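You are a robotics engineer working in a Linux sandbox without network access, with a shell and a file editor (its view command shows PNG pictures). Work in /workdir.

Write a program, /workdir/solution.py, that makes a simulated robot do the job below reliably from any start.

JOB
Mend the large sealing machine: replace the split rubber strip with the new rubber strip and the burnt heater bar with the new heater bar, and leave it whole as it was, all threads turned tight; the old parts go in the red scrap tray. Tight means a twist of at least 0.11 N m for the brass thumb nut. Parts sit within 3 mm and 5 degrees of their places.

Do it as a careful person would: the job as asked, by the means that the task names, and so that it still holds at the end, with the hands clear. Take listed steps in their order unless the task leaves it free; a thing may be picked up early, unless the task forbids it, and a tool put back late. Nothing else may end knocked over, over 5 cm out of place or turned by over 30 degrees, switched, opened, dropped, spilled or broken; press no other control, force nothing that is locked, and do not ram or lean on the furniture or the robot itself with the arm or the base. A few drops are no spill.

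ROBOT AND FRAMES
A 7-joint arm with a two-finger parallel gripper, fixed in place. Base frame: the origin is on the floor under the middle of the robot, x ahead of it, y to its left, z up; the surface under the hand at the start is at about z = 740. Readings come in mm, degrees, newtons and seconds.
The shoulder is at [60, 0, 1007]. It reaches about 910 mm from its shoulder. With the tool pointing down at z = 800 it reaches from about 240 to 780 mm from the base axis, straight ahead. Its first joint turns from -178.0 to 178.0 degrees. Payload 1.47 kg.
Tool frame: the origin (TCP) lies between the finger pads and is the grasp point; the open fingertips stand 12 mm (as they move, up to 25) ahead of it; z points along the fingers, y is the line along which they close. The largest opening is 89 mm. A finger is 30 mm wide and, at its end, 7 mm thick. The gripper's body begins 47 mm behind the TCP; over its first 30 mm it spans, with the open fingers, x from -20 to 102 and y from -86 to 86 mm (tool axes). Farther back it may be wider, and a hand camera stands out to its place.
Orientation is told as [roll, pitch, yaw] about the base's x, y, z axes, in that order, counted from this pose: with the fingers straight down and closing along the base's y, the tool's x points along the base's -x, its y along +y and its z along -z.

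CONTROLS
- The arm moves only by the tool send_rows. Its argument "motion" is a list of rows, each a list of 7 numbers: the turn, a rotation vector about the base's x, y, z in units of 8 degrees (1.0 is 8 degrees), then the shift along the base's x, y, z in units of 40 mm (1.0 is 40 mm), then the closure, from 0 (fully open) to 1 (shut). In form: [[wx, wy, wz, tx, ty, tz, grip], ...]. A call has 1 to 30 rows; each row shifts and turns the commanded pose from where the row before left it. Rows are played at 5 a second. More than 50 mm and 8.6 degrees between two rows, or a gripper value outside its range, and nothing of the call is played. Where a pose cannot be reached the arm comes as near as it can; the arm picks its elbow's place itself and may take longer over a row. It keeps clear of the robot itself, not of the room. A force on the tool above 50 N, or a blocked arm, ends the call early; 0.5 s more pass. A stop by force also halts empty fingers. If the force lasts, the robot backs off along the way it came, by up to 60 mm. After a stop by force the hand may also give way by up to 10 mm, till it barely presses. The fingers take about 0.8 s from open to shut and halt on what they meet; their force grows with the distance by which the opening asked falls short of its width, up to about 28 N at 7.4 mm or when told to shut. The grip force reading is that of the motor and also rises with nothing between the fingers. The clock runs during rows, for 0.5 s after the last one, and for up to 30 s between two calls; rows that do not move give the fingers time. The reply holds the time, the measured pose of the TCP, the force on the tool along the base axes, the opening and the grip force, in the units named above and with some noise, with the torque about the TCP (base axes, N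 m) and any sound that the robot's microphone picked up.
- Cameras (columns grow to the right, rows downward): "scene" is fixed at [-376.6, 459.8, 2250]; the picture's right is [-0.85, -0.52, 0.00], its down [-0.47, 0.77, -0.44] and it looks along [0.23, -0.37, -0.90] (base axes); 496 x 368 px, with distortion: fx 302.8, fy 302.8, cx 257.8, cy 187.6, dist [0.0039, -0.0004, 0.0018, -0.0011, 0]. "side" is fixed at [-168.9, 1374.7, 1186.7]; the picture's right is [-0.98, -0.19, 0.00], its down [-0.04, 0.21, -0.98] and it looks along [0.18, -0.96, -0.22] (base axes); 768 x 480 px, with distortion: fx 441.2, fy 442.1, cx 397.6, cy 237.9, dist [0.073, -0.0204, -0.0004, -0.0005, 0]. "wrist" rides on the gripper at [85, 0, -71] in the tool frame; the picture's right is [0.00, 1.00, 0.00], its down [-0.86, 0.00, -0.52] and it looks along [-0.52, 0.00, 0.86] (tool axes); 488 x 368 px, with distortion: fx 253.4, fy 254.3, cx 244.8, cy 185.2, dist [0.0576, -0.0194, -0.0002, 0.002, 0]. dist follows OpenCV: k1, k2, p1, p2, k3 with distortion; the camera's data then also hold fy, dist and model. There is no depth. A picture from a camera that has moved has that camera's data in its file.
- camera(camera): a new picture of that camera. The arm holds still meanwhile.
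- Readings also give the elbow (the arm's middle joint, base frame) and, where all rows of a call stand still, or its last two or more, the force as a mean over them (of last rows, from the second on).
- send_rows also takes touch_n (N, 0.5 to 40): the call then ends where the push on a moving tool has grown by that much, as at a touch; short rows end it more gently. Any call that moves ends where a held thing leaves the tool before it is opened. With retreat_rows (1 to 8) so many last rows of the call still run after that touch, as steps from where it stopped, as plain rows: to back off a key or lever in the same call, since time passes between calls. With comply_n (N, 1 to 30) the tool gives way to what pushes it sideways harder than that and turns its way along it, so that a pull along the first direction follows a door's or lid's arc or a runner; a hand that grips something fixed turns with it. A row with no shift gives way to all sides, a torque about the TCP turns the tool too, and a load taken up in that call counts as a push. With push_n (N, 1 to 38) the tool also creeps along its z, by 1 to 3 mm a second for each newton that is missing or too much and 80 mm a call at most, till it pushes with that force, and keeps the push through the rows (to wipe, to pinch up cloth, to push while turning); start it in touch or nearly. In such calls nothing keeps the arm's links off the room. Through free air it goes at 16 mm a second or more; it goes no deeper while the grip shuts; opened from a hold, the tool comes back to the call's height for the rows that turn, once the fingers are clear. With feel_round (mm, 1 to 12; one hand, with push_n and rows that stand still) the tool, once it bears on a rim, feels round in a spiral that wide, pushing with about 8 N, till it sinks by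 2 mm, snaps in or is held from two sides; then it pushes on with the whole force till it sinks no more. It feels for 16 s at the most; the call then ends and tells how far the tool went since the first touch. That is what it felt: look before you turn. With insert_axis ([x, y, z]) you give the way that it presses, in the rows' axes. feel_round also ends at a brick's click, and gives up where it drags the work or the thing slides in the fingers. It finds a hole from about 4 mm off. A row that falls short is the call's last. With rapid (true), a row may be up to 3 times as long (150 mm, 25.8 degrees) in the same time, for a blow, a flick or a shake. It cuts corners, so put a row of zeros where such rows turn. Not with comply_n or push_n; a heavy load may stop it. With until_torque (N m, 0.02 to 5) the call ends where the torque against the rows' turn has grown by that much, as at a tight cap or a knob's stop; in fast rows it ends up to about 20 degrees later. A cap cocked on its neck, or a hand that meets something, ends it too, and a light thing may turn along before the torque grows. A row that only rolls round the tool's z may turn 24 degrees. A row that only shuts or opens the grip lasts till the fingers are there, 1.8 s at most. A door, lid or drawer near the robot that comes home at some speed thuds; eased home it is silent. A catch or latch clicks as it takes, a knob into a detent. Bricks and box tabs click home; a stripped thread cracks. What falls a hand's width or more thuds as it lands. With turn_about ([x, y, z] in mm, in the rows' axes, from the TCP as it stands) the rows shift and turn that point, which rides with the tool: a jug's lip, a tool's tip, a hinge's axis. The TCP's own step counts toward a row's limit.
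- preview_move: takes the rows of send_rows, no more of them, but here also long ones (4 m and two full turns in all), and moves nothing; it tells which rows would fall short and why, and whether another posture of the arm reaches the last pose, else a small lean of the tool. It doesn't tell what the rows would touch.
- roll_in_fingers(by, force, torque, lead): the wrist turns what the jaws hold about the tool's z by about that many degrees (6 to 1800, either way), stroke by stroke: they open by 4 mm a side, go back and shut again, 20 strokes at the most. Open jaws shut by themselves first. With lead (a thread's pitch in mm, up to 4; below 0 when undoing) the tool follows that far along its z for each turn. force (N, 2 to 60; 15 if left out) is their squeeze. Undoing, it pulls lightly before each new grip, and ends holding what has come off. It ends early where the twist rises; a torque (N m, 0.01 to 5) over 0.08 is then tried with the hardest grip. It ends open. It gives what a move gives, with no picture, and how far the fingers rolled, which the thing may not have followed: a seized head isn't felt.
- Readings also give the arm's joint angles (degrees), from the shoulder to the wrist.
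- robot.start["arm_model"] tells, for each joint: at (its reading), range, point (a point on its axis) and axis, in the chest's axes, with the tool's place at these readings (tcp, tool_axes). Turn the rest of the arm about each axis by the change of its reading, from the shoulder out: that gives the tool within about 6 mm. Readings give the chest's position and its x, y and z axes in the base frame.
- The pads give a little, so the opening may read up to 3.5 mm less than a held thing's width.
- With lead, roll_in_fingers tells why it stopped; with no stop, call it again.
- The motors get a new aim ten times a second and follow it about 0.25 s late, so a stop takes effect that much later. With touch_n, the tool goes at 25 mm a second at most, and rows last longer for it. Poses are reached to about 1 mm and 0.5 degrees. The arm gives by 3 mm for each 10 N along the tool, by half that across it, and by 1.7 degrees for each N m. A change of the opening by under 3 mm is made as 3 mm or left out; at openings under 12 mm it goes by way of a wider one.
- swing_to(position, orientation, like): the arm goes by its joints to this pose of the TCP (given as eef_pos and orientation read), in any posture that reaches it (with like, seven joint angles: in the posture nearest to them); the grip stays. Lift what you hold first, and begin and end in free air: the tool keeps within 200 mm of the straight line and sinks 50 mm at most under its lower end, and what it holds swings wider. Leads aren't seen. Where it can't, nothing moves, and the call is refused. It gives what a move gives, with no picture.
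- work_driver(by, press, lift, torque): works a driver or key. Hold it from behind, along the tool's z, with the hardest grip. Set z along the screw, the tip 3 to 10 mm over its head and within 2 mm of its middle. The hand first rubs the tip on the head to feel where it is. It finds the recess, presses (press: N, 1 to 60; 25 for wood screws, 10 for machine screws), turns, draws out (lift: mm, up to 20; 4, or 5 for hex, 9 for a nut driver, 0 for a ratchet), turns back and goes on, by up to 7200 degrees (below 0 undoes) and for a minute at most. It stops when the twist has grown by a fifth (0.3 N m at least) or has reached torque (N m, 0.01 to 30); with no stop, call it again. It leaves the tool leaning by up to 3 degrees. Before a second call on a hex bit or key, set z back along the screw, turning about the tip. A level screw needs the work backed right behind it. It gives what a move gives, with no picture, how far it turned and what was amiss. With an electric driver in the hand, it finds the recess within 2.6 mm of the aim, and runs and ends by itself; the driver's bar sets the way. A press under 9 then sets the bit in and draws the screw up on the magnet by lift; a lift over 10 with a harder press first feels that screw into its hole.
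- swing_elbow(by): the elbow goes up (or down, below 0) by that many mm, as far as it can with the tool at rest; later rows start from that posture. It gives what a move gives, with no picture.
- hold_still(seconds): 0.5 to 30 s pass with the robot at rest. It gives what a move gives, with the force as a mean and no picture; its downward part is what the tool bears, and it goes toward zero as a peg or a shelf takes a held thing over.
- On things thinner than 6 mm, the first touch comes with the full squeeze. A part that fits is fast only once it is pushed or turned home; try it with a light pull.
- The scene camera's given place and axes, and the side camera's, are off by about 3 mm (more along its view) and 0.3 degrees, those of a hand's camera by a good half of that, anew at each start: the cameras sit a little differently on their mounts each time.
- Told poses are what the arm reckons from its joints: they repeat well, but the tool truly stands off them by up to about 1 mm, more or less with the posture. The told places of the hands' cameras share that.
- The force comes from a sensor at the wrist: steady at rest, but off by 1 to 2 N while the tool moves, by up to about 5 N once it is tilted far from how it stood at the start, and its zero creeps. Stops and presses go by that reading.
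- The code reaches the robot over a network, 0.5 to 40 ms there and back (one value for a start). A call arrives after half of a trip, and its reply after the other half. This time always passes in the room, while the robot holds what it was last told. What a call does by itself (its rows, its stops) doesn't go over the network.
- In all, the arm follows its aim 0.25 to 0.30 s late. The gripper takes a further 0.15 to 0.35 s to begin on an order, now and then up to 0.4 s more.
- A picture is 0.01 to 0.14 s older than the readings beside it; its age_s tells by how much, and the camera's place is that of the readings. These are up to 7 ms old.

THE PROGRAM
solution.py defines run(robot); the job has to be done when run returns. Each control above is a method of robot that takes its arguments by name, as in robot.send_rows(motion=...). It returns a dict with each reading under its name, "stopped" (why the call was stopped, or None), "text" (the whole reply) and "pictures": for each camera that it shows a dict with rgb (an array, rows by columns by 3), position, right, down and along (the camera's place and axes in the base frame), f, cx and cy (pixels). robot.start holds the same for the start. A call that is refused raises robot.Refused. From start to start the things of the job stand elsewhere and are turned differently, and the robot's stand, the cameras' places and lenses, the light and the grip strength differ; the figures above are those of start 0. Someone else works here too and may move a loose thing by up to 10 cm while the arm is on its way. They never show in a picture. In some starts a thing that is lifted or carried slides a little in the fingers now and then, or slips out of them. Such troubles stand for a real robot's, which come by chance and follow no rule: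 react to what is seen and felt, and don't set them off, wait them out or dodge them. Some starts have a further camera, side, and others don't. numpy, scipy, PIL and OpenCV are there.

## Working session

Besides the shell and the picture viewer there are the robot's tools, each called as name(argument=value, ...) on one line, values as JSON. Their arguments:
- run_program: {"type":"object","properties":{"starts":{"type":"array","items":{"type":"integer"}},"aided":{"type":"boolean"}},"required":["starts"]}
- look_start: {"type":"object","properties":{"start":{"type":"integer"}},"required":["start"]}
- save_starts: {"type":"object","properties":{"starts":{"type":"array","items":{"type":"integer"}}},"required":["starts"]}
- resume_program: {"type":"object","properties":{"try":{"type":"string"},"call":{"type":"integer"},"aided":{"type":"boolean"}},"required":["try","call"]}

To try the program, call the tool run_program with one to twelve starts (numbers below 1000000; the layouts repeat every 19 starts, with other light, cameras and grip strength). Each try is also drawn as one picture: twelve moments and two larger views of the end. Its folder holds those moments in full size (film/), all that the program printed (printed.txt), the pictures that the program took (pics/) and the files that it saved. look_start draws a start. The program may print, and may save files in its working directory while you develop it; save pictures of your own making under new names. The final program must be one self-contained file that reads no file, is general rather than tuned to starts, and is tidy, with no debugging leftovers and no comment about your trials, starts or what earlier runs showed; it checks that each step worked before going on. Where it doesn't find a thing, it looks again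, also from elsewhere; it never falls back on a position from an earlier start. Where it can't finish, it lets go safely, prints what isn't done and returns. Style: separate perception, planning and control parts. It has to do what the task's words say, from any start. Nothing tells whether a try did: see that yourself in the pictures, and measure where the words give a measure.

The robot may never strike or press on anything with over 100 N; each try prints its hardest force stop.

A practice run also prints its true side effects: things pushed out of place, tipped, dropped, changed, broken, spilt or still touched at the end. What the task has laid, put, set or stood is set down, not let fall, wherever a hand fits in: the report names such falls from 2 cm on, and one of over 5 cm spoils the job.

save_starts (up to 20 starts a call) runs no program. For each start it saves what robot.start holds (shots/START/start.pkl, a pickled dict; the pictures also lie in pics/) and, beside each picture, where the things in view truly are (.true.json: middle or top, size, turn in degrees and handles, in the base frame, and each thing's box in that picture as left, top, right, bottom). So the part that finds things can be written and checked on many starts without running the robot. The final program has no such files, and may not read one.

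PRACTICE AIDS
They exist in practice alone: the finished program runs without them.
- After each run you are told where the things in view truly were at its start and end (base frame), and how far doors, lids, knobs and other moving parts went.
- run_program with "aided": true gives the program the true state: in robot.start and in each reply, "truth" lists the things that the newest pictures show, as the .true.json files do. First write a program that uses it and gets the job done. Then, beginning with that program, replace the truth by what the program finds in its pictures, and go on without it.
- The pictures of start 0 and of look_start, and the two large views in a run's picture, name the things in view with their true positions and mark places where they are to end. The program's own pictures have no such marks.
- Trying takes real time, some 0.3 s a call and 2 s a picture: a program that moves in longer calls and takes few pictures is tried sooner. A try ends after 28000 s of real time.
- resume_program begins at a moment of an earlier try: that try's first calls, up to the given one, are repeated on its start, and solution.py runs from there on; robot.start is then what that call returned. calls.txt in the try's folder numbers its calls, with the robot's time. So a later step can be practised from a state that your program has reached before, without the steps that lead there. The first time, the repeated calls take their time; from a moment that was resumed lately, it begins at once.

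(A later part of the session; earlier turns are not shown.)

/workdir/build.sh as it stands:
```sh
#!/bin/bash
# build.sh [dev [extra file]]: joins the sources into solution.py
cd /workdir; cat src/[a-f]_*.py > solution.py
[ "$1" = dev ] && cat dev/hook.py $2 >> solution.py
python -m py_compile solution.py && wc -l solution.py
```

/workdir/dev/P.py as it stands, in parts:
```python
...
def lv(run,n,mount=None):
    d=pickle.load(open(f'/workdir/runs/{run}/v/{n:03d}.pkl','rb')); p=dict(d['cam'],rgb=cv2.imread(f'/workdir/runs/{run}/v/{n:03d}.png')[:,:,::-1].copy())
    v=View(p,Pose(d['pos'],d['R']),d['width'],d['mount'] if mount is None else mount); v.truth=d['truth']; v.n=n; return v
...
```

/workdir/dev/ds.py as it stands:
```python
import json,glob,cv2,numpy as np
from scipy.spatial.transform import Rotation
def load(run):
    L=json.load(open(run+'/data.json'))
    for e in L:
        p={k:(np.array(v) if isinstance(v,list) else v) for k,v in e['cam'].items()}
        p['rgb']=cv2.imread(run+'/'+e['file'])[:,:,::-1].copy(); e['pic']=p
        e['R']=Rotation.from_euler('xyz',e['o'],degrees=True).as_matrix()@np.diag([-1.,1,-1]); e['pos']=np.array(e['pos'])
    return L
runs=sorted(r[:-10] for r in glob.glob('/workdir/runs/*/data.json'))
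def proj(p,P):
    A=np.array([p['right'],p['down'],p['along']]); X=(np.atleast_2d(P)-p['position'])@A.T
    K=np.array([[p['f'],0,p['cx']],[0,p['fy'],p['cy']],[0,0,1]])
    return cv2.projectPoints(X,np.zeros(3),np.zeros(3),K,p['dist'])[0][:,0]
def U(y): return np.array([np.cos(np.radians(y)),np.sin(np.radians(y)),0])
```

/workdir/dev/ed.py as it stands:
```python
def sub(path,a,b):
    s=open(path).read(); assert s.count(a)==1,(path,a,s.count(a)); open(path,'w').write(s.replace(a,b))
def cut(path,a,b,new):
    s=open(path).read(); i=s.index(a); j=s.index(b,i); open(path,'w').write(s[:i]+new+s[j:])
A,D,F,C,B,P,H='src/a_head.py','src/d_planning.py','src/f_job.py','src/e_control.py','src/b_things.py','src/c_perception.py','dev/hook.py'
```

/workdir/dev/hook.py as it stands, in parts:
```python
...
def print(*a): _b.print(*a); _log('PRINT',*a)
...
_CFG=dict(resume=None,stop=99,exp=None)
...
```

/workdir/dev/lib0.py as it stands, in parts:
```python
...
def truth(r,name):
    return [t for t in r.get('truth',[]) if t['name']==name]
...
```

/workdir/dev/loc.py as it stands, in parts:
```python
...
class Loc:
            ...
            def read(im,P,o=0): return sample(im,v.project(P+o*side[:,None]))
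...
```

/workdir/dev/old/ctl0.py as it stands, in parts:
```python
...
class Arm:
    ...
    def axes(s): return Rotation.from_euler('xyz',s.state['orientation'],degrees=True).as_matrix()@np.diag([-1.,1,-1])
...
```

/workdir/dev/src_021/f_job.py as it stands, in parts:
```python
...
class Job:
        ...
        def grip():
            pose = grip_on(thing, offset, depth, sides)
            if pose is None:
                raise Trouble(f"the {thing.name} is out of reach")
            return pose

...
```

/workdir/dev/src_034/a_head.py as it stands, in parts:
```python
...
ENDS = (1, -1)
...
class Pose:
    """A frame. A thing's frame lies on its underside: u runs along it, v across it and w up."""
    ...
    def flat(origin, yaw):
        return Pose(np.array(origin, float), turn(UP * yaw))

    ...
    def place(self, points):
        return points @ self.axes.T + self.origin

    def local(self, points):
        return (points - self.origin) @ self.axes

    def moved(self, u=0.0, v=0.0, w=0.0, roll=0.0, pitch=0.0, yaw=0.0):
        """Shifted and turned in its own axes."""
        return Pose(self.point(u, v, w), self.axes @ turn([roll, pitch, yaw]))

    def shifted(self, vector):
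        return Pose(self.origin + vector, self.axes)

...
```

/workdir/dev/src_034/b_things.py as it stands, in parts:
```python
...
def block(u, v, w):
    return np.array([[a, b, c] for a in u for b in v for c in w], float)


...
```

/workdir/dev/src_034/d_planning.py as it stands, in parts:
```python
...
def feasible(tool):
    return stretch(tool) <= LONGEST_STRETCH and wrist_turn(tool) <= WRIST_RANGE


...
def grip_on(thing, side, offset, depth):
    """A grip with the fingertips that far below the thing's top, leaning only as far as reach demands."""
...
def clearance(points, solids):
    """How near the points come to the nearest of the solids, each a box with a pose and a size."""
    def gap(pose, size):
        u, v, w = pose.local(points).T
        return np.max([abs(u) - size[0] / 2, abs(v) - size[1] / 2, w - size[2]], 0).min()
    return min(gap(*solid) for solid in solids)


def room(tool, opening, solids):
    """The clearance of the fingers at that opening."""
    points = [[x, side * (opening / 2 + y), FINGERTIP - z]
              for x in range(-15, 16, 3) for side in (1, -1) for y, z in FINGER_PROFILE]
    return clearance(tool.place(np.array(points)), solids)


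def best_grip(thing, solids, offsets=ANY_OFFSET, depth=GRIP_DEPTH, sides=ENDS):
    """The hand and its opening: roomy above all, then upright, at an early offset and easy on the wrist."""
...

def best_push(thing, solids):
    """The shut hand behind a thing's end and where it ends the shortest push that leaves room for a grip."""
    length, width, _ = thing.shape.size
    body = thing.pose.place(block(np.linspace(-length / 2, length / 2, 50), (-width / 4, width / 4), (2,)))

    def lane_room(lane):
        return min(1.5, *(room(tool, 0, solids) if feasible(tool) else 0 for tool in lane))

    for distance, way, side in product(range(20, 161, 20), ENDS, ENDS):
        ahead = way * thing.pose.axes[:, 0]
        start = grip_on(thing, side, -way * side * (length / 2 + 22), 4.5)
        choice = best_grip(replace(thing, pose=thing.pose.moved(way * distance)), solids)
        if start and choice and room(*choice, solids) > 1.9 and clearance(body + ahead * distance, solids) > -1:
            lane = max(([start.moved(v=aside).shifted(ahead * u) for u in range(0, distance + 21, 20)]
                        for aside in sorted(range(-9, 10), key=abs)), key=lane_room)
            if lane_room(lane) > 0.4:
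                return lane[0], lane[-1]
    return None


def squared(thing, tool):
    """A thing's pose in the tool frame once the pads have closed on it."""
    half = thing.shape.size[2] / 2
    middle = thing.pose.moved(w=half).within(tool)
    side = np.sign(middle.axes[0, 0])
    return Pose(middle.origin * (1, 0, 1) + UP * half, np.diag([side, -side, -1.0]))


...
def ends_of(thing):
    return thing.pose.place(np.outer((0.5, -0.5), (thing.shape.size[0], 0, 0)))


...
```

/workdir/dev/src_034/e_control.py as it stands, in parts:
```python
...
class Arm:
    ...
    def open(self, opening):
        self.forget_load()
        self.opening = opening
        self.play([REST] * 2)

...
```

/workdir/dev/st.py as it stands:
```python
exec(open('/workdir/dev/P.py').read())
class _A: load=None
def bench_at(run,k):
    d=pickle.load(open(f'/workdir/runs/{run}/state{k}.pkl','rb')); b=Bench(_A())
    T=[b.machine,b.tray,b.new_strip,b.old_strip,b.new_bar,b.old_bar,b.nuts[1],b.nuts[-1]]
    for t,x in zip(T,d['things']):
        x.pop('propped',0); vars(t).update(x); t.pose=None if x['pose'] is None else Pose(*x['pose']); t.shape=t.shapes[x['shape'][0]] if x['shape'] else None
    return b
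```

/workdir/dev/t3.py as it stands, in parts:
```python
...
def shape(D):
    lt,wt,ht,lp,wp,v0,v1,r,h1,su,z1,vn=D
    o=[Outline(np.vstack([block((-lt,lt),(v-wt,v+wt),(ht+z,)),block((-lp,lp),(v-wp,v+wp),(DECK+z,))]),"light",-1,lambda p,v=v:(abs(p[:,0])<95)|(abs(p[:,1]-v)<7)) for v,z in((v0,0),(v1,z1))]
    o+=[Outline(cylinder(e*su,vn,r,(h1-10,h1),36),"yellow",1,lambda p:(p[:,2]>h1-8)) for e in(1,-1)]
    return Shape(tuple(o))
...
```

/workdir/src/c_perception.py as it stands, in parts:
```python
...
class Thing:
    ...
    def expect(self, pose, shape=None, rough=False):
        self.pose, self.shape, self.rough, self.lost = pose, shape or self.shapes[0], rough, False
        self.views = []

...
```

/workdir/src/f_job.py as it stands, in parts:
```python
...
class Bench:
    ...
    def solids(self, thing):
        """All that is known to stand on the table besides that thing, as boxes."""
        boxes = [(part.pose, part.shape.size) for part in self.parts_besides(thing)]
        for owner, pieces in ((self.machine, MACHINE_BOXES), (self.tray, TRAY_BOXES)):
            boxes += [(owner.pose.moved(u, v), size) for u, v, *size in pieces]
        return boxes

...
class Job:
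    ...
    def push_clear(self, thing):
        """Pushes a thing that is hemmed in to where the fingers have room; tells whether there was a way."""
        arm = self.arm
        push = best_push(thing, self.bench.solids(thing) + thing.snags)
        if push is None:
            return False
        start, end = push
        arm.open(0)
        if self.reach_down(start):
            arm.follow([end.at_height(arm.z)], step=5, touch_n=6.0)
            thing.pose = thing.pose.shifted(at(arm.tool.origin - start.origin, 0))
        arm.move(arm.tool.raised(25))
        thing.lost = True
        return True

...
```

```bash
cd /workdir && sed -n 200,310p runs/043_start143/log.txt | cut -c1-210
```

```text
   . #107 3r d[0.0 0.0 12.0] t213 p 648.1 213.7 783.7 o -0.1 -0.1 -90.3 F -0.1 0.2 -0.8 T -0.02 -0.01 0.00 w 10.5 q7 -46   TRUE 648 214 759 y-90 t0 752 766
 > feel_into 4.0 1.3 2.0
  > sight
   . #108 7r d[-59.2 40.9 39.9] t215 p 588.2 254.3 822.6 o -0.2 -0.1 -93.1 F -0.1 0.0 -0.6 T 0.03 -0.01 -0.02 w 10.5 q7 -37   TRUE 589 255 798 y-93 t0 791 805
   . #109 2r d[0.0 0.0 0.0] t216 p 588.5 254.3 823.2 o -0.2 -0.1 -93.1 F 0.0 -0.1 -0.4 T 0.03 0.00 -0.01 w 16.8 q7 -37   
   . #110 2r d[0.0 0.0 20.0] t217 p 588.8 255.2 843.5 o 0.3 -0.1 -93.1 F 0.0 -0.1 -0.4 T 0.02 0.00 -0.02 w 16.8 q7 -38   
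DROP new strip 0 588.1 254.0 791.0 TRUE 592 255 747 y-94 t0 740 754
PRINT Trouble: the new strip was dropped on purpose.
> fit_strip
 > fetch new strip
  . #111 2r d[0.0 0.0 0.0] t218 p 588.7 254.9 843.3 o 0.3 -0.1 -93.1 F -0.1 -0.2 -0.4 T 0.03 -0.02 -0.02 w 39.7 q7 -38   
  > find new strip
   > trace new strip
    . #112 29r d[-5.6 -0.6 149.7] t225 p 583.1 253.9 992.9 o -0.1 0.3 -3.0 F -0.2 0.0 -0.5 T 0.01 -0.03 -0.02 w 39.7 q7 -127   
    . #113 2r d[0.0 0.0 0.0] t226 p 583.0 253.9 992.9 o -0.1 0.3 -3.0 F -0.2 -0.1 -0.4 T 0.02 -0.03 -0.02 w 39.7 q7 -127   
      view 23
    . #115 30r d[-140.3 -14.4 0.0] t232 p 443.2 239.0 993.2 o 0.1 0.1 176.9 F -0.1 -0.1 -0.5 T 0.02 -0.01 -0.01 w 39.7 q7 42   
    . #116 8r d[150.4 14.2 0.1] t234 p 592.9 253.6 993.8 o 0.1 0.1 177.0 F -0.1 0.0 -0.5 T 0.01 -0.02 -0.01 w 39.7 q7 12   
    . #117 2r d[0.0 0.0 0.0] t235 p 592.8 253.6 993.8 o 0.1 0.1 177.0 F -0.1 0.1 -0.3 T -0.01 -0.02 -0.01 w 39.7 q7 12   
      view 24
    > find 180 8
    < find 0.93 591.7 252.0 755.5 y86.3 p1.7
    . #119 9r d[-32.0 0.7 -120.8] t249 p 561.5 254.0 872.3 o 0.0 -0.3 175.9 F -0.1 0.0 -0.3 T 0.02 -0.01 -0.01 w 39.7 q7 10   
    . #120 2r d[0.0 0.0 0.0] t250 p 561.6 254.0 872.4 o 0.0 -0.3 175.9 F -0.2 0.0 -0.4 T 0.02 -0.02 -0.02 w 39.7 q7 10   
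      view 25
    . #122 30r d[-118.9 -14.5 0.0] t257 p 442.4 239.9 872.5 o -0.1 0.2 -3.5 F 0.0 0.1 -0.6 T -0.01 0.00 -0.01 w 39.7 q7 -150   
    . #123 8r d[179.9 10.7 0.6] t259 p 622.2 250.5 872.9 o 0.0 0.2 -3.6 F -0.1 0.0 -0.5 T 0.01 -0.02 -0.01 w 39.7 q7 -168   
    . #124 2r d[0.0 0.0 0.0] t260 p 622.2 250.6 872.8 o 0.0 0.2 -3.6 F -0.1 0.0 -0.5 T 0.00 -0.01 -0.01 w 39.7 q7 -168   
      view 26
    > find 65 2
    < find 1.10 591.8 253.8 754.4 y85.8 p0.1
   < trace new strip 591.8 253.8 747.9 y85.8 p-0.1 foot 0 TRUE 592 255 747 y-94 t0 740 754
  > pick new strip
   . #126 2r d[0.0 0.0 0.0] t264 p 622.2 250.6 872.8 o 0.0 0.2 -3.6 F -0.2 0.0 -0.4 T 0.01 -0.02 -0.01 w 25.6 q7 -168   
   > push_clear new strip
    . #127 2r d[0.0 0.0 0.0] t265 p 622.2 250.6 872.8 o 0.0 0.2 -3.6 F -0.1 0.0 -0.6 T 0.00 -0.02 -0.01 w 0.0 q7 -168   
    . #128 29r d[-30.7 -124.2 -65.8] t272 p 591.6 125.9 806.6 o 0.1 0.0 -94.0 F -0.1 0.0 -0.3 T 0.01 -0.01 -0.01 w 0.0 q7 -98   
    . #129 6r d[0.0 0.0 -14.4] touch t273 p 591.6 127.1 792.5 o 0.1 0.0 -94.0 F 0.1 0.0 -0.3 T 0.01 0.01 -0.02 w 0.0 q7 -99   
    . #130 8r d[0.0 0.0 -10.3] touch t276 p 592.0 126.7 782.5 o 0.1 0.0 -94.0 F -0.1 0.0 -0.3 T 0.00 -0.02 -0.01 w 0.0 q7 -100   
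    . #131 17r d[5.3 79.5 0.0] touch t279 p 596.5 206.9 782.8 o -0.3 0.0 -94.5 F -0.1 0.0 -0.4 T 0.01 -0.02 -0.01 w 0.0 q7 -90   
    . #132 2r d[0.0 0.0 25.0] t280 p 596.4 206.8 806.8 o -0.3 0.0 -94.5 F -0.1 -0.2 -0.5 T 0.03 -0.01 -0.01 w 0.0 q7 -89   
PRINT Trouble: the new strip was hemmed in.
> fit_strip
 > fetch new strip
  . #133 2r d[0.0 0.0 0.0] t282 p 596.4 206.7 806.8 o -0.3 0.0 -94.5 F -0.1 0.0 -0.4 T 0.00 -0.02 -0.01 w 39.9 q7 -89   
  > find new strip
   > trace new strip
    . #134 30r d[5.4 127.2 186.2] t288 p 601.7 334.3 992.8 o 0.1 0.0 175.9 F -0.1 -0.1 -0.4 T 0.03 -0.03 -0.01 w 39.9 q7 16   
    . #135 2r d[0.0 0.0 0.0] t289 p 601.7 334.3 992.9 o 0.1 0.0 175.9 F -0.1 -0.1 -0.5 T 0.03 -0.03 -0.01 w 39.9 q7 16   
      view 27
    . #137 30r d[-159.0 -94.8 0.0] t296 p 443.1 238.9 992.5 o 0.1 0.3 -11.9 F -0.2 0.1 -0.4 T -0.01 -0.03 -0.01 w 39.9 q7 -142   
    . #138 10r d[149.1 95.2 0.1] t298 p 592.5 334.0 992.7 o 0.0 0.2 -3.9 F -0.2 0.0 -0.4 T 0.02 -0.04 -0.02 w 39.9 q7 -129   
    . #139 2r d[0.0 0.0 0.0] t299 p 592.4 334.0 992.7 o 0.0 0.2 -3.9 F -0.2 -0.1 -0.4 T 0.03 -0.05 -0.02 w 39.9 q7 -129   
      view 28
    > find 180 8
    < find 1.00 592.2 255.8 754.5 y85.7 p-1.0
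    . #141 9r d[30.7 -80.6 -119.7] t315 p 622.7 253.7 873.8 o 0.0 0.2 -4.4 F -0.1 -0.1 -0.4 T 0.01 -0.02 -0.01 w 39.9 q7 -133   
    . #142 2r d[0.0 0.0 0.0] t316 p 622.7 253.7 873.9 o 0.0 0.2 -4.4 F -0.2 -0.1 -0.4 T 0.01 -0.04 -0.02 w 39.9 q7 -133   
      view 29
    . #144 30r d[-180.0 -14.2 -0.9] t323 p 443.0 239.9 872.3 o 0.0 -0.4 -176.7 F -0.1 -0.3 -0.7 T 0.05 -0.03 -0.01 w 39.9 q7 33   
    . #145 9r d[118.6 18.6 0.0] t325 p 561.7 257.2 872.0 o 0.0 -0.4 175.6 F -0.2 -0.1 -0.5 T 0.03 -0.04 -0.01 w 39.9 q7 45   
    . #146 2r d[0.0 0.0 0.0] t326 p 561.6 257.2 872.0 o 0.0 -0.4 175.6 F -0.3 -0.2 -0.4 T 0.04 -0.04 -0.01 w 39.9 q7 45   
      view 30
    > find 65 2
    < find 1.09 592.8 253.5 752.8 y85.8 p-0.4
   < trace new strip 592.8 253.5 746.3 y85.8 p0.4 foot 0 TRUE 592 255 747 y-94 t0 740 754
  > pick new strip
   . #148 2r d[0.0 0.0 0.0] t330 p 561.7 257.6 872.1 o 0.0 -0.4 175.6 F -0.3 0.1 -0.5 T -0.01 -0.05 -0.01 w 26.0 q7 45   
   > push_clear new strip
    . #149 2r d[0.0 0.0 0.0] t332 p 561.7 257.6 872.1 o 0.0 -0.4 175.6 F -0.3 0.1 -0.5 T 0.00 -0.05 -0.01 w 0.0 q7 45   
    . #150 28r d[30.7 -131.2 -65.1] t338 p 592.1 126.9 806.6 o 0.1 -0.3 -94.3 F -0.2 0.0 -0.4 T 0.00 -0.03 -0.01 w 0.0 q7 -49   
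    . #151 6r d[0.0 0.0 -15.0] touch t340 p 592.4 126.8 792.4 o 0.1 -0.3 -94.3 F -0.2 0.0 -0.2 T 0.02 -0.04 0.00 w 0.0 q7 -48   
    . #152 9r d[0.0 0.0 -10.8] touch t342 p 592.3 126.8 782.0 o 0.1 -0.3 -94.3 F -0.1 0.0 -0.4 T 0.01 -0.02 0.00 w 0.0 q7 -48   
    . #153 17r d[6.1 79.4 0.0] touch t346 p 599.1 207.2 781.6 o 0.1 -0.3 -94.3 F -0.2 -0.1 -0.5 T 0.02 -0.04 -0.01 w 0.0 q7 -41   
    . #154 2r d[0.0 0.0 25.0] t347 p 599.2 206.6 807.1 o -0.1 -0.2 -94.2 F -0.1 0.0 -0.5 T 0.00 -0.03 -0.01 w 0.0 q7 -42   
PRINT Trouble: the new strip was hemmed in.
> fit_strip
 > fetch new strip
  . #155 2r d[0.0 0.0 0.0] t349 p 598.8 206.7 806.4 o -0.1 -0.2 -94.2 F -0.1 0.0 -0.5 T 0.02 -0.04 -0.01 w 39.9 q7 -42   
  > find new strip
   > trace new strip
    . #156 30r d[-4.3 128.0 186.6] t356 p 594.8 335.0 993.2 o 0.1 -0.1 -4.3 F -0.2 0.0 -0.7 T 0.00 -0.05 0.00 w 39.9 q7 -124   
    . #157 2r d[0.0 0.0 0.0] t356 p 594.7 335.0 993.3 o 0.1 -0.1 -4.3 F -0.2 0.0 -0.6 T 0.00 -0.04 0.00 w 39.9 q7 -124   
      view 31
    . #159 30r d[-152.0 -95.5 -0.3] t363 p 443.0 239.4 992.8 o -0.2 0.0 -176.6 F -0.1 -0.1 -0.4 T 0.03 -0.01 -0.01 w 39.9 q7 35   
    . #160 10r d[161.8 94.4 0.0] t366 p 604.4 333.9 992.5 o -0.3 0.0 176.0 F -0.2 0.2 -0.6 T -0.01 -0.03 -0.01 w 39.9 q7 21   
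    . #161 2r d[0.0 0.0 0.0] t366 p 604.3 333.9 992.7 o -0.3 0.0 176.0 F -0.2 0.1 -0.7 T 0.00 -0.04 -0.01 w 39.9 q7 21   
      view 32
    > find 180 8
    < find 1.03 591.8 253.7 755.1 y86.4 p1.5
    . #163 9r d[-43.4 -78.0 -119.7] t380 p 560.7 256.4 873.2 o 0.1 -0.1 176.5 F -0.2 0.2 -0.3 T -0.01 -0.05 -0.01 w 39.9 q7 11   
    . #164 2r d[0.0 0.0 0.0] t381 p 560.7 256.4 873.3 o 0.1 -0.1 176.5 F -0.1 0.2 -0.4 T -0.02 -0.04 -0.01 w 39.9 q7 11   
      view 33
    . #166 30r d[-118.0 -16.9 -0.3] t388 p 443.4 239.5 872.6 o 0.0 0.3 -3.9 F 0.0 0.1 -0.5 T -0.01 -0.01 -0.01 w 39.9 q7 -149   
    . #167 8r d[180.1 12.5 0.0] t390 p 623.5 251.9 873.0 o 0.0 0.3 -3.9 F -0.2 0.0 -0.4 T 0.00 -0.04 -0.01 w 39.9 q7 -167   
    . #168 2r d[0.0 0.0 0.0] t391 p 623.3 251.9 872.9 o 0.0 0.3 -3.9 F -0.2 0.0 -0.4 T 0.00 -0.04 -0.01 w 39.9 q7 -167   
      view 34
    > find 65 2
    < find 1.10 592.3 253.8 754.1 y86.0 p0.4
   < trace new strip 592.3 253.8 747.6 y86.0 p-0.4 foot 0 TRUE 592 255 747 y-94 t0 740 754
  > pick new strip
   . #170 2r d[0.0 0.0 0.0] t395 p 623.3 251.9 872.9 o 0.0 0.3 -3.9 F -0.2 -0.1 -0.4 T 0.02 -0.03 -0.01 w 26.0 q7 -167   
   > push_clear new strip
    . #171 2r d[0.0 0.0 0.0] t397 p 623.3 251.9 872.9 o 0.0 0.3 -3.9 F -0.2 -0.1 -0.5 T 0.02 -0.04 -0.01 w 0.0 q7 -167   
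    . #172 29r d[-31.0 -125.6 -65.9] t403 p 592.4 126.1 806.6 o 0.2 0.1 -93.7 F -0.1 0.2 -0.4 T -0.01 -0.02 -0.01 w 0.0 q7 -98   
    . #173 7r d[0.0 0.0 -15.5] touch t405 p 592.3 126.2 790.8 o 0.2 0.1 -93.7 F -0.1 0.0 -0.4 T 0.00 -0.04 -0.01 w 0.0 q7 -99   
    . #174 8r d[0.0 0.0 -9.7] touch t407 p 592.4 126.6 781.0 o 0.2 0.1 -93.7 F 0.0 0.1 -0.4 T -0.02 -0.01 0.00 w 0.0 q7 -99   
    . #175 17r d[5.6 79.5 0.0] touch t411 p 596.9 206.2 781.2 o 0.1 0.6 -94.2 F 0.0 -0.1 -0.5 T 0.02 -0.02 -0.01 w 0.0 q7 -91   
    . #176 2r d[0.0 0.0 25.0] t412 p 597.1 206.1 806.2 o 0.2 0.6 -94.2 F -0.1 0.0 -0.4 T 0.00 -0.03 0.00 w 0.0 q7 -90   
PRINT Trouble: the new strip was hemmed in.
> fit_strip
```

View /workdir/runs/043_start143/film.png

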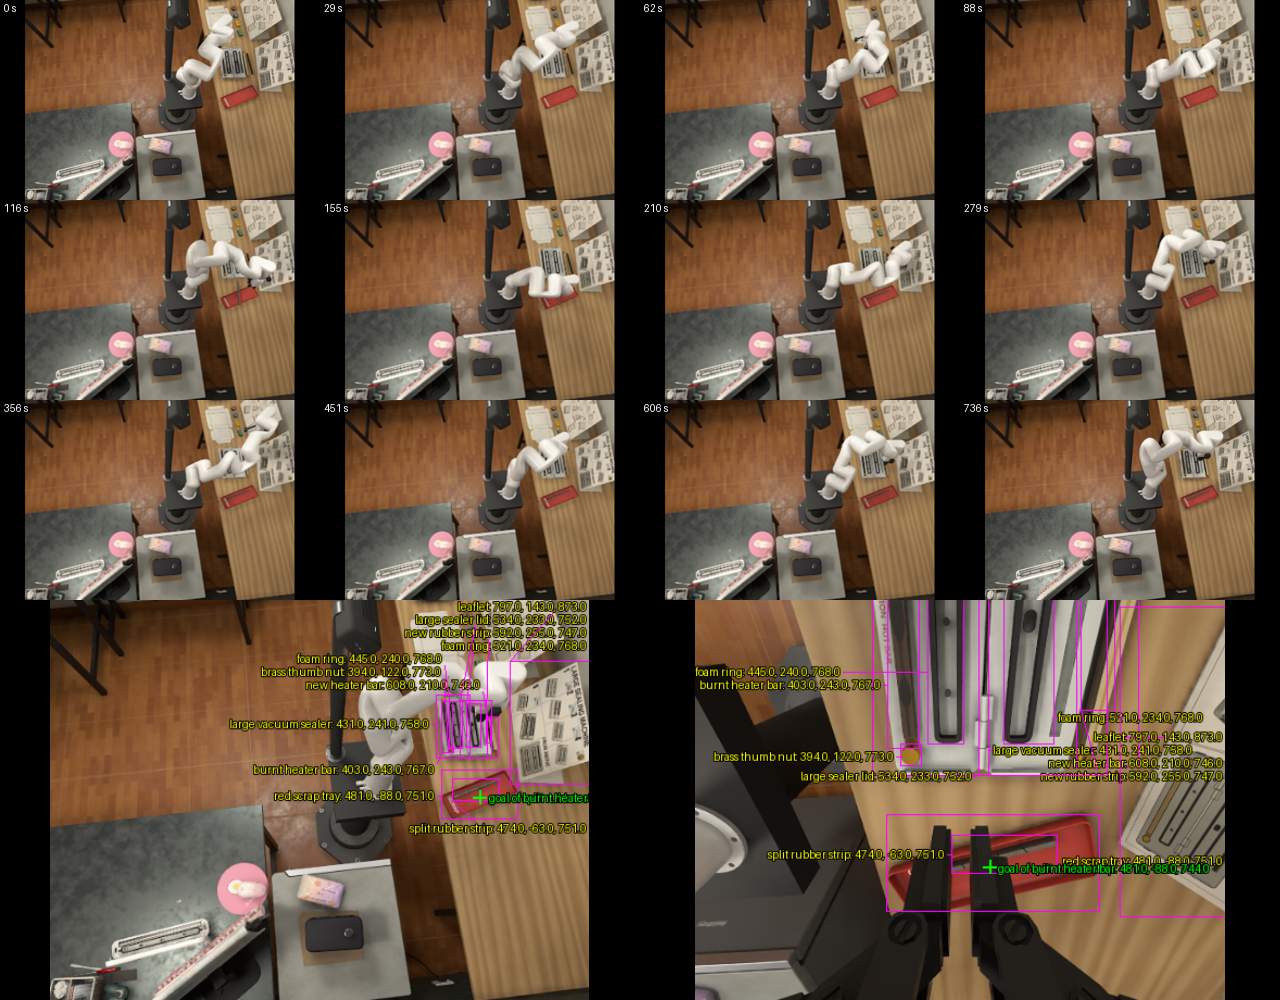

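```bash
cd /workdir && grep -n "Trouble\|STEP\|DROP\|Gave" runs/043_start147/log.txt | cut -c1-200; ls runs/043_start147/v | tail -3; grep -n "thumb nut" runs/043_start147/log.txt | cut -c1-200 | tail -40
```

```text
1:STEP 0 at call 0
61:STEP 1 at call 38
89:DROP split strip 35 456.6 361.5 796.6 TRUE 458 363 775 y-52 t4 760 790
90:PRINT Trouble: the split strip was dropped on purpose.
127:DROP split strip -35 583.2 198.7 796.3 TRUE 585 198 769 y-52 t0 762 776
128:PRINT Trouble: the split strip was dropped on purpose.
173:STEP 2 at call 110
253:DROP new strip 60 498.2 477.1 789.2 TRUE 502 481 756 y146 t113 739 774
254:PRINT Trouble: the new strip was dropped on purpose.
286:PRINT Trouble: the fingers met something beside the new strip.
320:PRINT Trouble: the fingers met something beside the new strip.
361:DROP new strip -35 638.8 268.5 795.9 TRUE 637 265 767 y144 t90 762 773
362:PRINT Trouble: the new strip was dropped on purpose.
585:STEP 3 at call 317
609:STEP 4 at call 335
688:STEP 5 at call 405
753:STEP 6 at call 461
775:DROP burnt heater bar 0 476.1 237.2 791.4 TRUE 477 236 777 y-51 t6 758 797
776:PRINT Trouble: the burnt heater bar was dropped on purpose.
821:STEP 7 at call 502
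913:DROP new heater bar 60 303.3 368.6 797.1 TRUE 293 362 780 y-42 t0 774 787
914:PRINT Trouble: the new heater bar was dropped on purpose.
951:DROP new heater bar 0 437.1 307.6 791.6 TRUE 437 309 780 y-39 t0 774 787
952:PRINT Trouble: the new heater bar was dropped on purpose.
1081:STEP 8 at call 625
1120:STEP 9 at call 652
1162:STEP 10 at call 678
1222:STEP 11 at call 733
1335:PRINT Trouble: the nut did not go over its stud.
1394:PRINT Trouble: the fingers did not close on the thumb nut as they should.
1444:PRINT Trouble: the fingers did not close on the thumb nut as they should.
1481:PRINT Trouble: the fingers did not close on the thumb nut as they should.
1518:PRINT Trouble: the fingers did not close on the thumb nut as they should.
1630:PRINT Trouble: the nut did not go over its stud.
1747:PRINT Trouble: the nut did not go over its stud.
1826:PRINT Trouble: the fingers did not close on the thumb nut as they should.
1909:PRINT Trouble: the fingers did not close on the thumb nut as they should.
1910:PRINT Gave up, as the fingers did not close on the thumb nut as they should. Not done: put back the second nut; tighten the second nut; see that the split strip is in the tray; see that the burnt
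137.png
138.pkl
138.png
1505:  < follow 1.0 thumb nut 244.9 441.6 764.2 y-0.2 p-0.0 foot 0 TRUE 246 442 775 y127 t90 760 789
1512:  < follow 0.2 thumb nut 245.2 441.6 764.2 y-0.3 p-0.0 foot 0 TRUE 246 442 775 y127 t90 760 789
1518:PRINT Trouble: the fingers did not close on the thumb nut as they should.
1527: > pick_nut thumb nut 36.811560675200354
1529:  > find thumb nut
1535:   < spot True thumb nut 244.4 440.1 764.2 y0.1 p-0.0 foot 0 TRUE 246 441 775 y127 t90 760 789
1542:  < follow 0.9 thumb nut 244.6 441.0 764.2 y0.0 p-0.0 foot 0 TRUE 246 441 775 y127 t90 760 789
1549:  < follow 0.1 thumb nut 244.6 441.0 764.2 y-0.3 p-0.0 foot 0 TRUE 246 441 775 y127 t90 760 789
1648: > pick_nut thumb nut 36.76742151162868
1656:  < follow 2.2 thumb nut 243.4 445.7 764.0 y36.4 p-0.0 foot 0 TRUE 246 444 775 y126 t90 760 789
1663:  < follow 0.0 thumb nut 243.4 445.7 764.0 y36.1 p-0.0 foot 0 TRUE 246 444 775 y126 t90 760 789
1765: > pick_nut thumb nut 36.76952957224991
1773:  < follow 1.1 thumb nut 244.2 445.2 764.0 y36.9 p-0.0 foot 0 TRUE 245 445 775 y127 t90 760 789
1779:  < follow inf thumb nut 244.2 445.2 764.0 y36.9 p-0.0 foot 0 TRUE 245 445 775 y127 t90 760 789
1780:  > find thumb nut
1786:   < spot True thumb nut 244.3 444.1 764.2 y-0.1 p-0.0 foot 0 TRUE 245 445 775 y127 t90 760 789
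1793:  < follow 1.2 thumb nut 243.7 445.3 764.2 y-0.1 p-0.0 foot 0 TRUE 245 445 775 y127 t90 760 789
1799:  < follow inf thumb nut 243.7 445.3 764.2 y-0.1 p-0.0 foot 0 TRUE 245 445 775 y127 t90 760 789
1800:  > find thumb nut
1806:   < spot True thumb nut 244.1 443.9 764.2 y0.0 p-0.0 foot 0 TRUE 245 445 775 y127 t90 760 789
1813:  < follow 1.3 thumb nut 243.7 445.4 764.2 y-0.1 p-0.0 foot 0 TRUE 245 445 775 y127 t90 760 789
1820:  < follow 0.2 thumb nut 243.8 445.5 764.2 y-0.4 p-0.0 foot 0 TRUE 245 445 775 y127 t90 760 789
1826:PRINT Trouble: the fingers did not close on the thumb nut as they should.
1835: > pick_nut thumb nut 36.72982051530282
1837:  > find thumb nut
1843:   < spot True thumb nut 243.4 443.5 764.2 y0.0 p-0.0 foot 0 TRUE 245 445 775 y127 t90 760 789
1849:  < follow inf thumb nut 243.4 443.5 764.2 y0.0 p-0.0 foot 0 TRUE 245 445 775 y127 t90 760 789
1850:  > find thumb nut
1856:   < spot True thumb nut 243.3 443.5 764.2 y-0.1 p-0.0 foot 0 TRUE 245 445 775 y127 t90 760 789
1863:  < follow 1.1 thumb nut 243.4 444.6 764.2 y-0.1 p-0.0 foot 0 TRUE 245 445 775 y127 t90 760 789
1869:  < follow inf thumb nut 243.4 444.6 764.2 y-0.1 p-0.0 foot 0 TRUE 245 445 775 y127 t90 760 789
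1870:  > find thumb nut
1876:   < spot True thumb nut 243.5 443.8 764.2 y-0.1 p-0.0 foot 0 TRUE 245 445 775 y127 t90 760 789
1882:  < follow inf thumb nut 243.5 443.8 764.2 y-0.1 p-0.0 foot 0 TRUE 245 445 775 y127 t90 760 789
1883:  > find thumb nut
1889:   < spot True thumb nut 243.5 443.8 764.2 y-0.1 p-0.0 foot 0 TRUE 245 445 775 y127 t90 760 789
1896:  < follow 0.7 thumb nut 243.8 444.5 764.2 y-0.1 p-0.0 foot 0 TRUE 245 445 775 y127 t90 760 789
1903:  < follow 0.9 thumb nut 242.9 445.1 764.2 y-0.2 p-0.0 foot 0 TRUE 245 445 775 y127 t90 760 789
1909:PRINT Trouble: the fingers did not close on the thumb nut as they should.
1910:PRINT Gave up, as the fingers did not close on the thumb nut as they should. Not done: put back the second nut; tighten the second nut; see that the split strip is in the tray; see that the burnt
```

```bash
cd /workdir && sed -n 905,916p runs/043_start147/log.txt | cut -c1-200; sed -n 1222,1275p runs/043_start147/log.txt | cut -c1-200; cat > dev/t1.py <<'E'
exec(open('/workdir/dev/P.py').read())
ims=[]
import glob
for n in range(1,139):
    v=lv('043_start147',n)
    for t in v.truth.get('brass thumb nut',[]):
        if t['centre'][1]>380: print(n,t['centre'],t['tilt'],end=' | ')
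E
python dev/t1.py | cut -c1-3000
```

```text
   . #530 2r d[0.0 0.0 0.0] t1119 p 514.8 452.6 770.5 o 0.1 0.1 -47.6 F 0.0 0.7 0.5 T -0.10 -0.03 0.00 w 14.0 q7 -79   
   . #531 3r d[0.0 0.0 12.0] t1120 p 514.7 452.4 782.5 o 0.1 0.1 -47.6 F 0.4 0.5 -0.5 T -0.09 0.04 -0.01 w 14.0 q7 -79   TRUE 514 453 758 y-48 t0 752 765
 > feel_into 15.0 5.0 1.2
  > sight
   . #532 14r d[-210.9 -83.6 40.0] t1123 p 303.2 368.7 822.2 o 0.0 -0.1 -52.4 F 0.3 0.9 -0.5 T -0.12 0.04 0.00 w 14.0 q7 -66   TRUE 303 369 798 y-52 t0 791 805
   . #533 9r d[20.9 16.1 -10.3] t1126 p 324.4 384.7 812.2 o -60.3 0.1 -52.5 F 0.2 1.8 -1.3 T -0.14 0.03 0.17 w 14.0 q7 -69   TRUE 307 372 800 y-52 t60 791 810
   . #534 2r d[0.0 0.0 0.0] t1127 p 324.4 384.7 812.3 o -60.3 0.1 -52.5 F 0.3 1.5 -0.3 T -0.12 0.04 0.12 w 19.2 q7 -69   
   . #535 9r d[0.0 0.0 20.0] t1129 p 324.7 384.7 831.9 o 0.2 -0.1 -52.5 F 0.5 0.8 0.4 T -0.11 0.07 0.00 w 19.2 q7 -67   
DROP new heater bar 60 303.3 368.6 797.1 TRUE 293 362 780 y-42 t0 774 787
PRINT Trouble: the new heater bar was dropped on purpose.
> fit_bar
 > fetch new heater bar
STEP 11 at call 733
> start_nut -1
 > look_at_stud -1
  . #734 27r d[-146.2 195.4 22.7] t1549 p 212.4 417.8 829.7 o 0.1 -0.1 -143.1 F -0.1 0.9 0.1 T -0.12 -0.02 0.01 w 0.0 q7 37   
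  . #735 2r d[0.0 0.0 0.0] t1550 p 212.4 417.7 829.7 o 0.1 -0.1 -143.1 F -0.2 1.1 0.1 T -0.15 -0.05 0.01 w 0.0 q7 37   
    view 87
  > machine_here
     fit v87 n1 foot0 1.00 1.00 m0.02 z740.2 
  < machine_here local -0.00 -0.75 -0.00 -0.08
 > pick_nut thumb nut 36.76100933781882
  . #737 2r d[0.0 0.0 0.0] t1552 p 212.4 417.7 829.7 o 0.1 -0.1 -143.1 F -0.3 0.8 0.3 T -0.11 -0.06 0.02 w 26.8 q7 37   
  . #738 22r d[32.6 26.9 0.6] t1556 p 245.3 445.2 830.1 o 0.1 0.0 -53.2 F 0.1 0.4 0.4 T -0.06 0.00 0.01 w 26.8 q7 -50   
  . #739 2r d[0.0 0.0 0.0] t1558 p 245.3 445.2 830.0 o 0.1 0.0 -53.2 F 0.4 0.4 0.1 T -0.06 0.05 0.01 w 26.8 q7 -50   
    view 88
  > follow
     fit v88 n1 foot0 0.25 0.11 m5.58 z764.0 
  < follow inf thumb nut 245.0 444.6 764.0 y36.7 p-0.0 foot 0 TRUE 232 436 775 y138 t90 760 789
  > find thumb nut
   . #741 17r d[30.5 -56.7 130.0] t1562 p 275.6 388.7 960.8 o -0.1 0.1 -22.3 F 0.3 0.8 0.1 T -0.09 0.03 0.03 w 26.8 q7 -100   
   . #742 2r d[0.0 0.0 0.0] t1562 p 275.6 388.7 960.7 o -0.1 0.1 -22.4 F 0.2 0.7 0.2 T -0.09 0.02 0.03 w 26.8 q7 -100   
     view 89
   > spot 764.1507173968675 200
      fit v89 n1 foot0 0.60 0.46 m3.18 z764.2 
   < spot True thumb nut 231.1 434.6 764.2 y-0.0 p-0.0 foot 0 TRUE 232 436 775 y138 t90 760 789
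  . #744 16r d[-44.5 45.9 -130.2] t1566 p 231.6 434.3 830.4 o -0.1 0.2 -53.2 F 0.3 1.0 0.0 T -0.13 0.03 0.03 w 26.8 q7 -50   
  . #745 2r d[0.0 0.0 0.0] t1567 p 231.5 434.3 830.3 o -0.1 0.2 -53.2 F 0.3 0.8 0.0 T -0.11 0.04 0.03 w 26.8 q7 -50   
    view 90
  > follow
     fit v90 n1 foot0 0.55 0.60 m3.10 z764.2 
     fit v90 n1 foot0 0.55 0.58 m3.16 z764.2 
  < follow 0.7 thumb nut 231.4 435.3 764.2 y0.3 p-0.0 foot 0 TRUE 232 436 775 y138 t90 760 789
  . #747 2r d[-0.4 0.3 0.2] t1568 p 231.6 434.3 830.3 o -0.1 0.2 -53.2 F 0.2 0.9 -0.1 T -0.11 0.02 0.03 w 26.8 q7 -50   
  . #748 2r d[0.0 0.0 0.0] t1569 p 231.6 434.3 830.3 o -0.1 0.2 -53.2 F 0.2 0.8 0.0 T -0.11 0.03 0.03 w 26.8 q7 -50   
    view 91
  > follow
     fit v91 n1 foot0 0.53 0.58 m3.22 z764.2 
     fit v91 n2 foot0 0.55 0.59 m3.17 z764.2 
  < follow 0.2 thumb nut 231.3 435.4 764.2 y0.4 p-0.0 foot 0 TRUE 232 436 775 y138 t90 760 789
  . #750 2r d[-0.3 1.1 -17.8] t1570 p 230.5 435.8 812.4 o 0.3 -0.4 -53.2 F 0.2 0.6 0.2 T -0.07 0.02 0.01 w 26.8 q7 -47   
  . #751 2r d[0.0 0.0 -1.9] touch t1571 p 230.6 435.6 810.4 o 0.3 -0.4 -53.2 F 0.3 0.7 0.2 T -0.10 0.03 0.01 w 26.8 q7 -47   
  . #752 8r d[0.0 0.0 -9.9] touch t1574 p 230.8 435.6 801.1 o 0.3 -0.4 -53.2 F 0.3 1.1 0.0 T -0.16 0.03 0.02 w 26.8 q7 -46   
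  . #753 2r d[0.0 0.0 0.0] t1575 p 230.9 435.7 801.3 o 0.3 -0.4 -53.2 F 0.5 1.2 0.5 T -0.12 -0.01 0.02 w 19.2 q7 -46   
  . #754 2r d[0.0 0.0 0.0] t1577 p 230.9 435.7 801.3 o 0.3 -0.4 -53.2 F 0.1 1.0 0.2 T -0.14 0.00 0.01 w 27.2 q7 -46   
  . #755 17r d[0.4 -0.3 -0.8] t1581 p 230.9 436.2 799.9 o 0.0 -0.1 36.9 F -0.2 1.1 0.4 T -0.15 -0.05 0.02 w 27.2 q7 -130   
  . #756 2r d[0.0 0.0 0.0] t1582 p 230.9 436.2 800.0 o 0.0 -0.1 36.9 F 0.0 1.1 0.6 T -0.15 -0.04 0.02 w 20.4 q7 -130   
 > carry_nut
  . #757 9r d[0.0 0.0 16.0] touch t1584 p 230.5 435.4 816.0 o 0.0 -0.1 36.9 F -0.4 1.1 -0.1 T -0.15 -0.06 0.02 w 20.4 q7 -132   TRUE 230 436 791 y126 t90 776 805
  . #758 3r d[-18.1 -17.8 -0.0] t1586 p 212.6 417.6 815.7 o 0.1 0.3 36.9 F -0.1 1.0 -0.4 T -0.13 -0.02 0.01 w 20.4 q7 -133   TRUE 212 418 790 y126 t90 776 805
 . #759 2r d[-0.2 0.0 -1.8] t1586 p 212.2 417.5 814.3 o -0.1 -0.2 36.4 F 0.1 1.0 -0.1 T -0.14 0.01 0.02 w 20.4 q7 -132   TRUE 212 417 789 y126 t90 774 803
 . #760 22r d[0.0 0.0 -12.4] touch t1588 p 211.9 417.5 811.9 o 0.0 -0.2 36.4 F 0.5 0.9 0.2 T -0.12 0.04 0.02 w 20.4 q7 -131 stopped in row 6: the force on the tool chang  TRUE 212 418 786 y126 t90 772
 > carry_nut
  . #761 4r d[0.0 0.0 4.1] touch t1590 p 212.2 417.6 815.9 o 0.0 -0.2 36.4 F -0.2 1.0 -0.6 T -0.13 -0.04 0.01 w 20.4 q7 -132   TRUE 212 417 790 y126 t90 776 805
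  . #762 2r d[0.2 0.0 0.1] t1590 p 212.1 417.6 815.8 o 0.0 -0.2 36.9 F 0.2 1.0 -0.6 T -0.13 0.02 0.02 w 20.4 q7 -132   TRUE 212 417 790 y126 t90 776 805
 . #763 2r d[0.3 0.0 -1.9] t1592 p 213.1 417.8 814.6 o 0.1 0.3 36.9 F 0.5 1.2 -0.1 T -0.16 0.05 0.01 w 20.4 q7 -133   TRUE 213 418 789 y126 t90 774 804
1 [213.0, 418.0, 773.0] 0 | 2 [213.0, 418.0, 773.0] 0 | 3 [213.0, 418.0, 773.0] 0 | 4 [213.0, 418.0, 773.0] 0 | 5 [213.0, 418.0, 773.0] 0 | 6 [213.0, 418.0, 773.0] 0 | 7 [213.0, 418.0, 773.0] 0 | 8 [213.0, 418.0, 773.0] 0 | 9 [213.0, 418.0, 773.0] 0 | 10 [213.0, 418.0, 773.0] 0 | 11 [213.0, 418.0, 773.0] 0 | 12 [213.0, 418.0, 773.0] 0 | 13 [213.0, 418.0, 773.0] 0 | 14 [213.0, 418.0, 773.0] 0 | 15 [213.0, 418.0, 773.0] 0 | 16 [213.0, 418.0, 773.0] 0 | 17 [213.0, 418.0, 773.0] 0 | 18 [213.0, 418.0, 773.0] 0 | 19 [213.0, 418.0, 773.0] 0 | 20 [213.0, 418.0, 773.0] 0 | 21 [213.0, 418.0, 773.0] 0 | 22 [213.0, 418.0, 773.0] 0 | 23 [213.0, 418.0, 773.0] 0 | 24 [213.0, 418.0, 773.0] 0 | 25 [213.0, 418.0, 773.0] 0 | 26 [213.0, 418.0, 773.0] 0 | 27 [213.0, 418.0, 773.0] 0 | 28 [213.0, 418.0, 773.0] 0 | 29 [213.0, 418.0, 773.0] 0 | 30 [213.0, 418.0, 773.0] 0 | 31 [213.0, 418.0, 773.0] 0 | 32 [213.0, 418.0, 773.0] 0 | 33 [213.0, 418.0, 773.0] 0 | 34 [213.0, 418.0, 773.0] 0 | 35 [213.0, 418.0, 773.0] 0 | 36 [213.0, 418.0, 773.0] 0 | 37 [213.0, 418.0, 773.0] 0 | 38 [213.0, 418.0, 773.0] 0 | 39 [213.0, 418.0, 773.0] 0 | 40 [213.0, 418.0, 773.0] 0 | 41 [213.0, 418.0, 773.0] 0 | 42 [213.0, 418.0, 773.0] 0 | 43 [213.0, 418.0, 773.0] 0 | 44 [213.0, 418.0, 773.0] 0 | 45 [213.0, 418.0, 773.0] 0 | 46 [213.0, 418.0, 773.0] 0 | 47 [213.0, 418.0, 773.0] 0 | 48 [213.0, 418.0, 773.0] 0 | 49 [213.0, 418.0, 773.0] 0 | 50 [213.0, 418.0, 773.0] 0 | 51 [213.0, 418.0, 773.0] 0 | 52 [213.0, 418.0, 773.0] 0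 | 53 [213.0, 418.0, 773.0] 0 | 54 [213.0, 418.0, 773.0] 0 | 55 [213.0, 418.0, 773.0] 0 | 56 [213.0, 418.0, 773.0] 0 | 57 [213.0, 419.0, 773.0] 0 | 58 [245.0, 445.0, 773.0] 0 | 59 [245.0, 445.0, 773.0] 0 | 60 [245.0, 445.0, 773.0] 0 | 61 [245.0, 445.0, 773.0] 0 | 62 [245.0, 445.0, 773.0] 0 | 63 [245.0, 445.0, 773.0] 0 | 64 [245.0, 445.0, 773.0] 0 | 65 [245.0, 445.0, 773.0] 0 | 66 [245.0, 445.0, 773.0] 0 | 67 [245.0, 445.0, 773.0] 0 | 68 [245.0, 445.0, 773.0] 0 | 69 [245.0, 445.0, 773.0] 0 | 70 [234.0, 437.0, 775.0] 79 | 71 [234.0, 437.0, 775.0] 79 | 72 [234.0, 437.0, 775.0] 79 | 73 [234.0, 437.0, 775.0] 79 | 74 [232.0, 436.0, 775.0] 90 | 75 [232.0, 436.0, 775.0] 90 | 76 [232.0, 436.0, 775.0] 90 | 77 [232.0, 436.0, 775.0] 90 | 78 [232.0, 436.0, 775.0] 90 | 79 [232.0, 436.0, 775.0] 90 | 80 [232.0, 436.0, 775.0] 90 | 81 [232.0, 436.0, 775.0] 90 | 82 [232.0, 436.0, 775.0] 90 | 83 [232.0, 436.0, 775.0] 90 | 84 [232.0, 436.0, 775.0] 90 | 85 [232.0, 436.0, 775.0] 90 | 86 [232.0, 436.0, 775.0] 90 | 87 [232.0, 436.0, 775.0] 90 | 88 [232.0, 436.0, 775.0] 90 | 89 [232.0, 436.0, 775.0] 90 | 90 [232.0, 436.0, 775.0] 90 | 91 [232.0, 436.0, 775.0] 90 | 92 [246.0, 444.0, 775.0] 90 | 93 [246.0, 444.0, 775.0] 90 | 94 [246.0, 444.0, 775.0] 90 | 95 [246.0, 444.0, 775.0] 90 | 96 [246.0, 444.0, 775.0] 90 | 97 [246.0, 444.0, 775.0] 90 | 98 [247.0, 442.0, 775.0] 90 | 99 [247.0, 442.0, 775.0] 90 | 100 [247.0, 442.0, 775.0] 90 | 101 [247.0, 442.0, 775.0] 90 | 102 [247.0, 442.0, 775.0] 90 | 103 [247.0, 442
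```

```bash
cd /workdir && python - <<'E'
exec(open('dev/ed.py').read())
sub(D,'''    """The shut hand behind a thing's end and where it ends the shortest push that leaves room for a grip."""''',
'''    """The shut hand low behind a thing's end, and where it ends the shortest push that leaves room for a grip."""''')
sub(D,'''    for distance, way, side in product(range(20, 161, 20), ENDS, ENDS):
        ahead = way * thing.pose.axes[:, 0]
        start = grip_on(thing, side, -way * side * (length / 2 + 22), 4.5)
''','''    for depth, distance, way, side in product((11.5, 8.0, 4.5), range(20, 161, 20), ENDS, ENDS):
        ahead = way * thing.pose.axes[:, 0]
        start = grip_on(thing, side, -way * side * (length / 2 + 22), depth)
''')
E
cat > dev/t2.py <<'E'
exec(open('/workdir/dev/st.py').read())
import time
b=bench_at('043_start143',2); t=b.new_strip
for z in (747.9,746.3,743,740):
    t.expect(Pose.flat((591.8,253.8,z),85.8),rough=True)
    t0=time.time(); p=best_push(t,b.solids(t)); print(z,p and (p[0].origin,p[1].origin),time.time()-t0)
E
python dev/t2.py
cat > dev/e1.py <<'E'
_CFG.update(resume=('043_start143',2), stop=4)
_r0=_restore
def _restore(job,run,k):
    _r0(job,run,k); t=job.bench.new_strip; t.expect(Pose.flat((588,254,791),-93)); t.loose=t.lost=True; job.arm.opening=16.8
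E
./build.sh dev dev/e1.py
```

```text
747.9 (array([591.47, 126.48, 778.9 ]), array([597.33, 206.27, 778.9 ])) 1.6481544971466064
746.3 (array([591.47, 126.48, 780.8 ]), array([597.33, 206.27, 780.8 ])) 2.865703582763672
743 None 4.042975187301636
740 None 4.086384534835815
1901 solution.py
```

```bash
cd /workdir && python - <<'E'
exec(open('dev/ed.py').read())
cut(D,'def best_push(','def squared(','''def best_push(thing, solids):
    """The hand low behind a thing's end, where it ends the shortest push that leaves room for a grip, and its
    opening: shut, or open so that one finger alone goes into a narrow gap."""
    length, width, _ = thing.shape.size
    body = thing.pose.place(block(np.linspace(-length / 2, length / 2, 50), (-width / 4, width / 4), (2,)))
    fingers = [(0, aside) for aside in sorted(range(-9, 10), key=abs)]
    fingers += [(30, side * (18.5 + aside)) for aside in sorted(range(-5, 6), key=abs) for side in ENDS]

    def lane_room(option):
        opening, lane = option
        return min(1.5, *(room(tool, opening, solids) if feasible(tool) else 0 for tool in lane))

    for depth, distance, way, side in product((11.5, 8.0, 4.5), range(20, 161, 20), ENDS, ENDS):
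        ahead = way * thing.pose.axes[:, 0]
        start = grip_on(thing, side, -way * side * (length / 2 + 22), depth)
        choice = best_grip(replace(thing, pose=thing.pose.moved(way * distance)), solids)
        if start and choice and room(*choice, solids) > 1.9 and clearance(body + ahead * distance, solids) > -1:
            opening, lane = max(((gap, [start.moved(v=aside).shifted(ahead * u) for u in range(0, distance + 21, 20)])
                                 for gap, aside in fingers), key=lane_room)
            if lane_room((opening, lane)) > 0.4:
                return lane[0], lane[-1], opening
    return None


''')
sub(F,'''        start, end = push
        arm.open(0)
''','''        start, end, opening = push
        arm.open(opening)
''')
E
cat > dev/t2.py <<'E'
exec(open('/workdir/dev/st.py').read())
import time
b=bench_at('043_start143',2); t=b.new_strip
m=b.machine.pose
print('bar',m.local(ends_of(b.new_bar)))
for z in (747.9,746.3,743,740):
    t.expect(Pose.flat((591.8,253.8,z),85.8),rough=True)
    t0=time.time(); p=best_push(t,b.solids(t)); print(z,m.local(ends_of(t)).ravel(),p and (m.local(p[0].origin),m.local(p[1].origin),p[2]),time.time()-t0)
E
python dev/t2.py
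```

```text
bar [[-115.86  205.26    0.96]
 [ 150.12  208.78    0.71]]
747.9 [-130.44  187.42    8.79   79.56  187.77    8.58] (array([101.55, 211.17,  36.17]), array([ 21.55, 211.04,  36.25]), 30) 0.35636425018310547
746.3 [-130.44  187.42    7.19   79.56  187.78    6.98] (array([101.55, 211.18,  34.57]), array([ 21.55, 211.05,  34.65]), 30) 0.35654401779174805
743 [-130.44  187.44    3.89   79.56  187.79    3.68] (array([101.54, 211.2 ,  31.27]), array([ 21.54, 211.06,  31.35]), 30) 0.3583238124847412
740 [-130.45  187.45    0.89   79.55  187.81    0.68] (array([101.54, 211.21,  28.27]), array([ 21.54, 211.08,  28.35]), 30) 0.356708288192749
```

```bash
cd /workdir && ./build.sh dev dev/e1.py
```

```text
1905 solution.py
```

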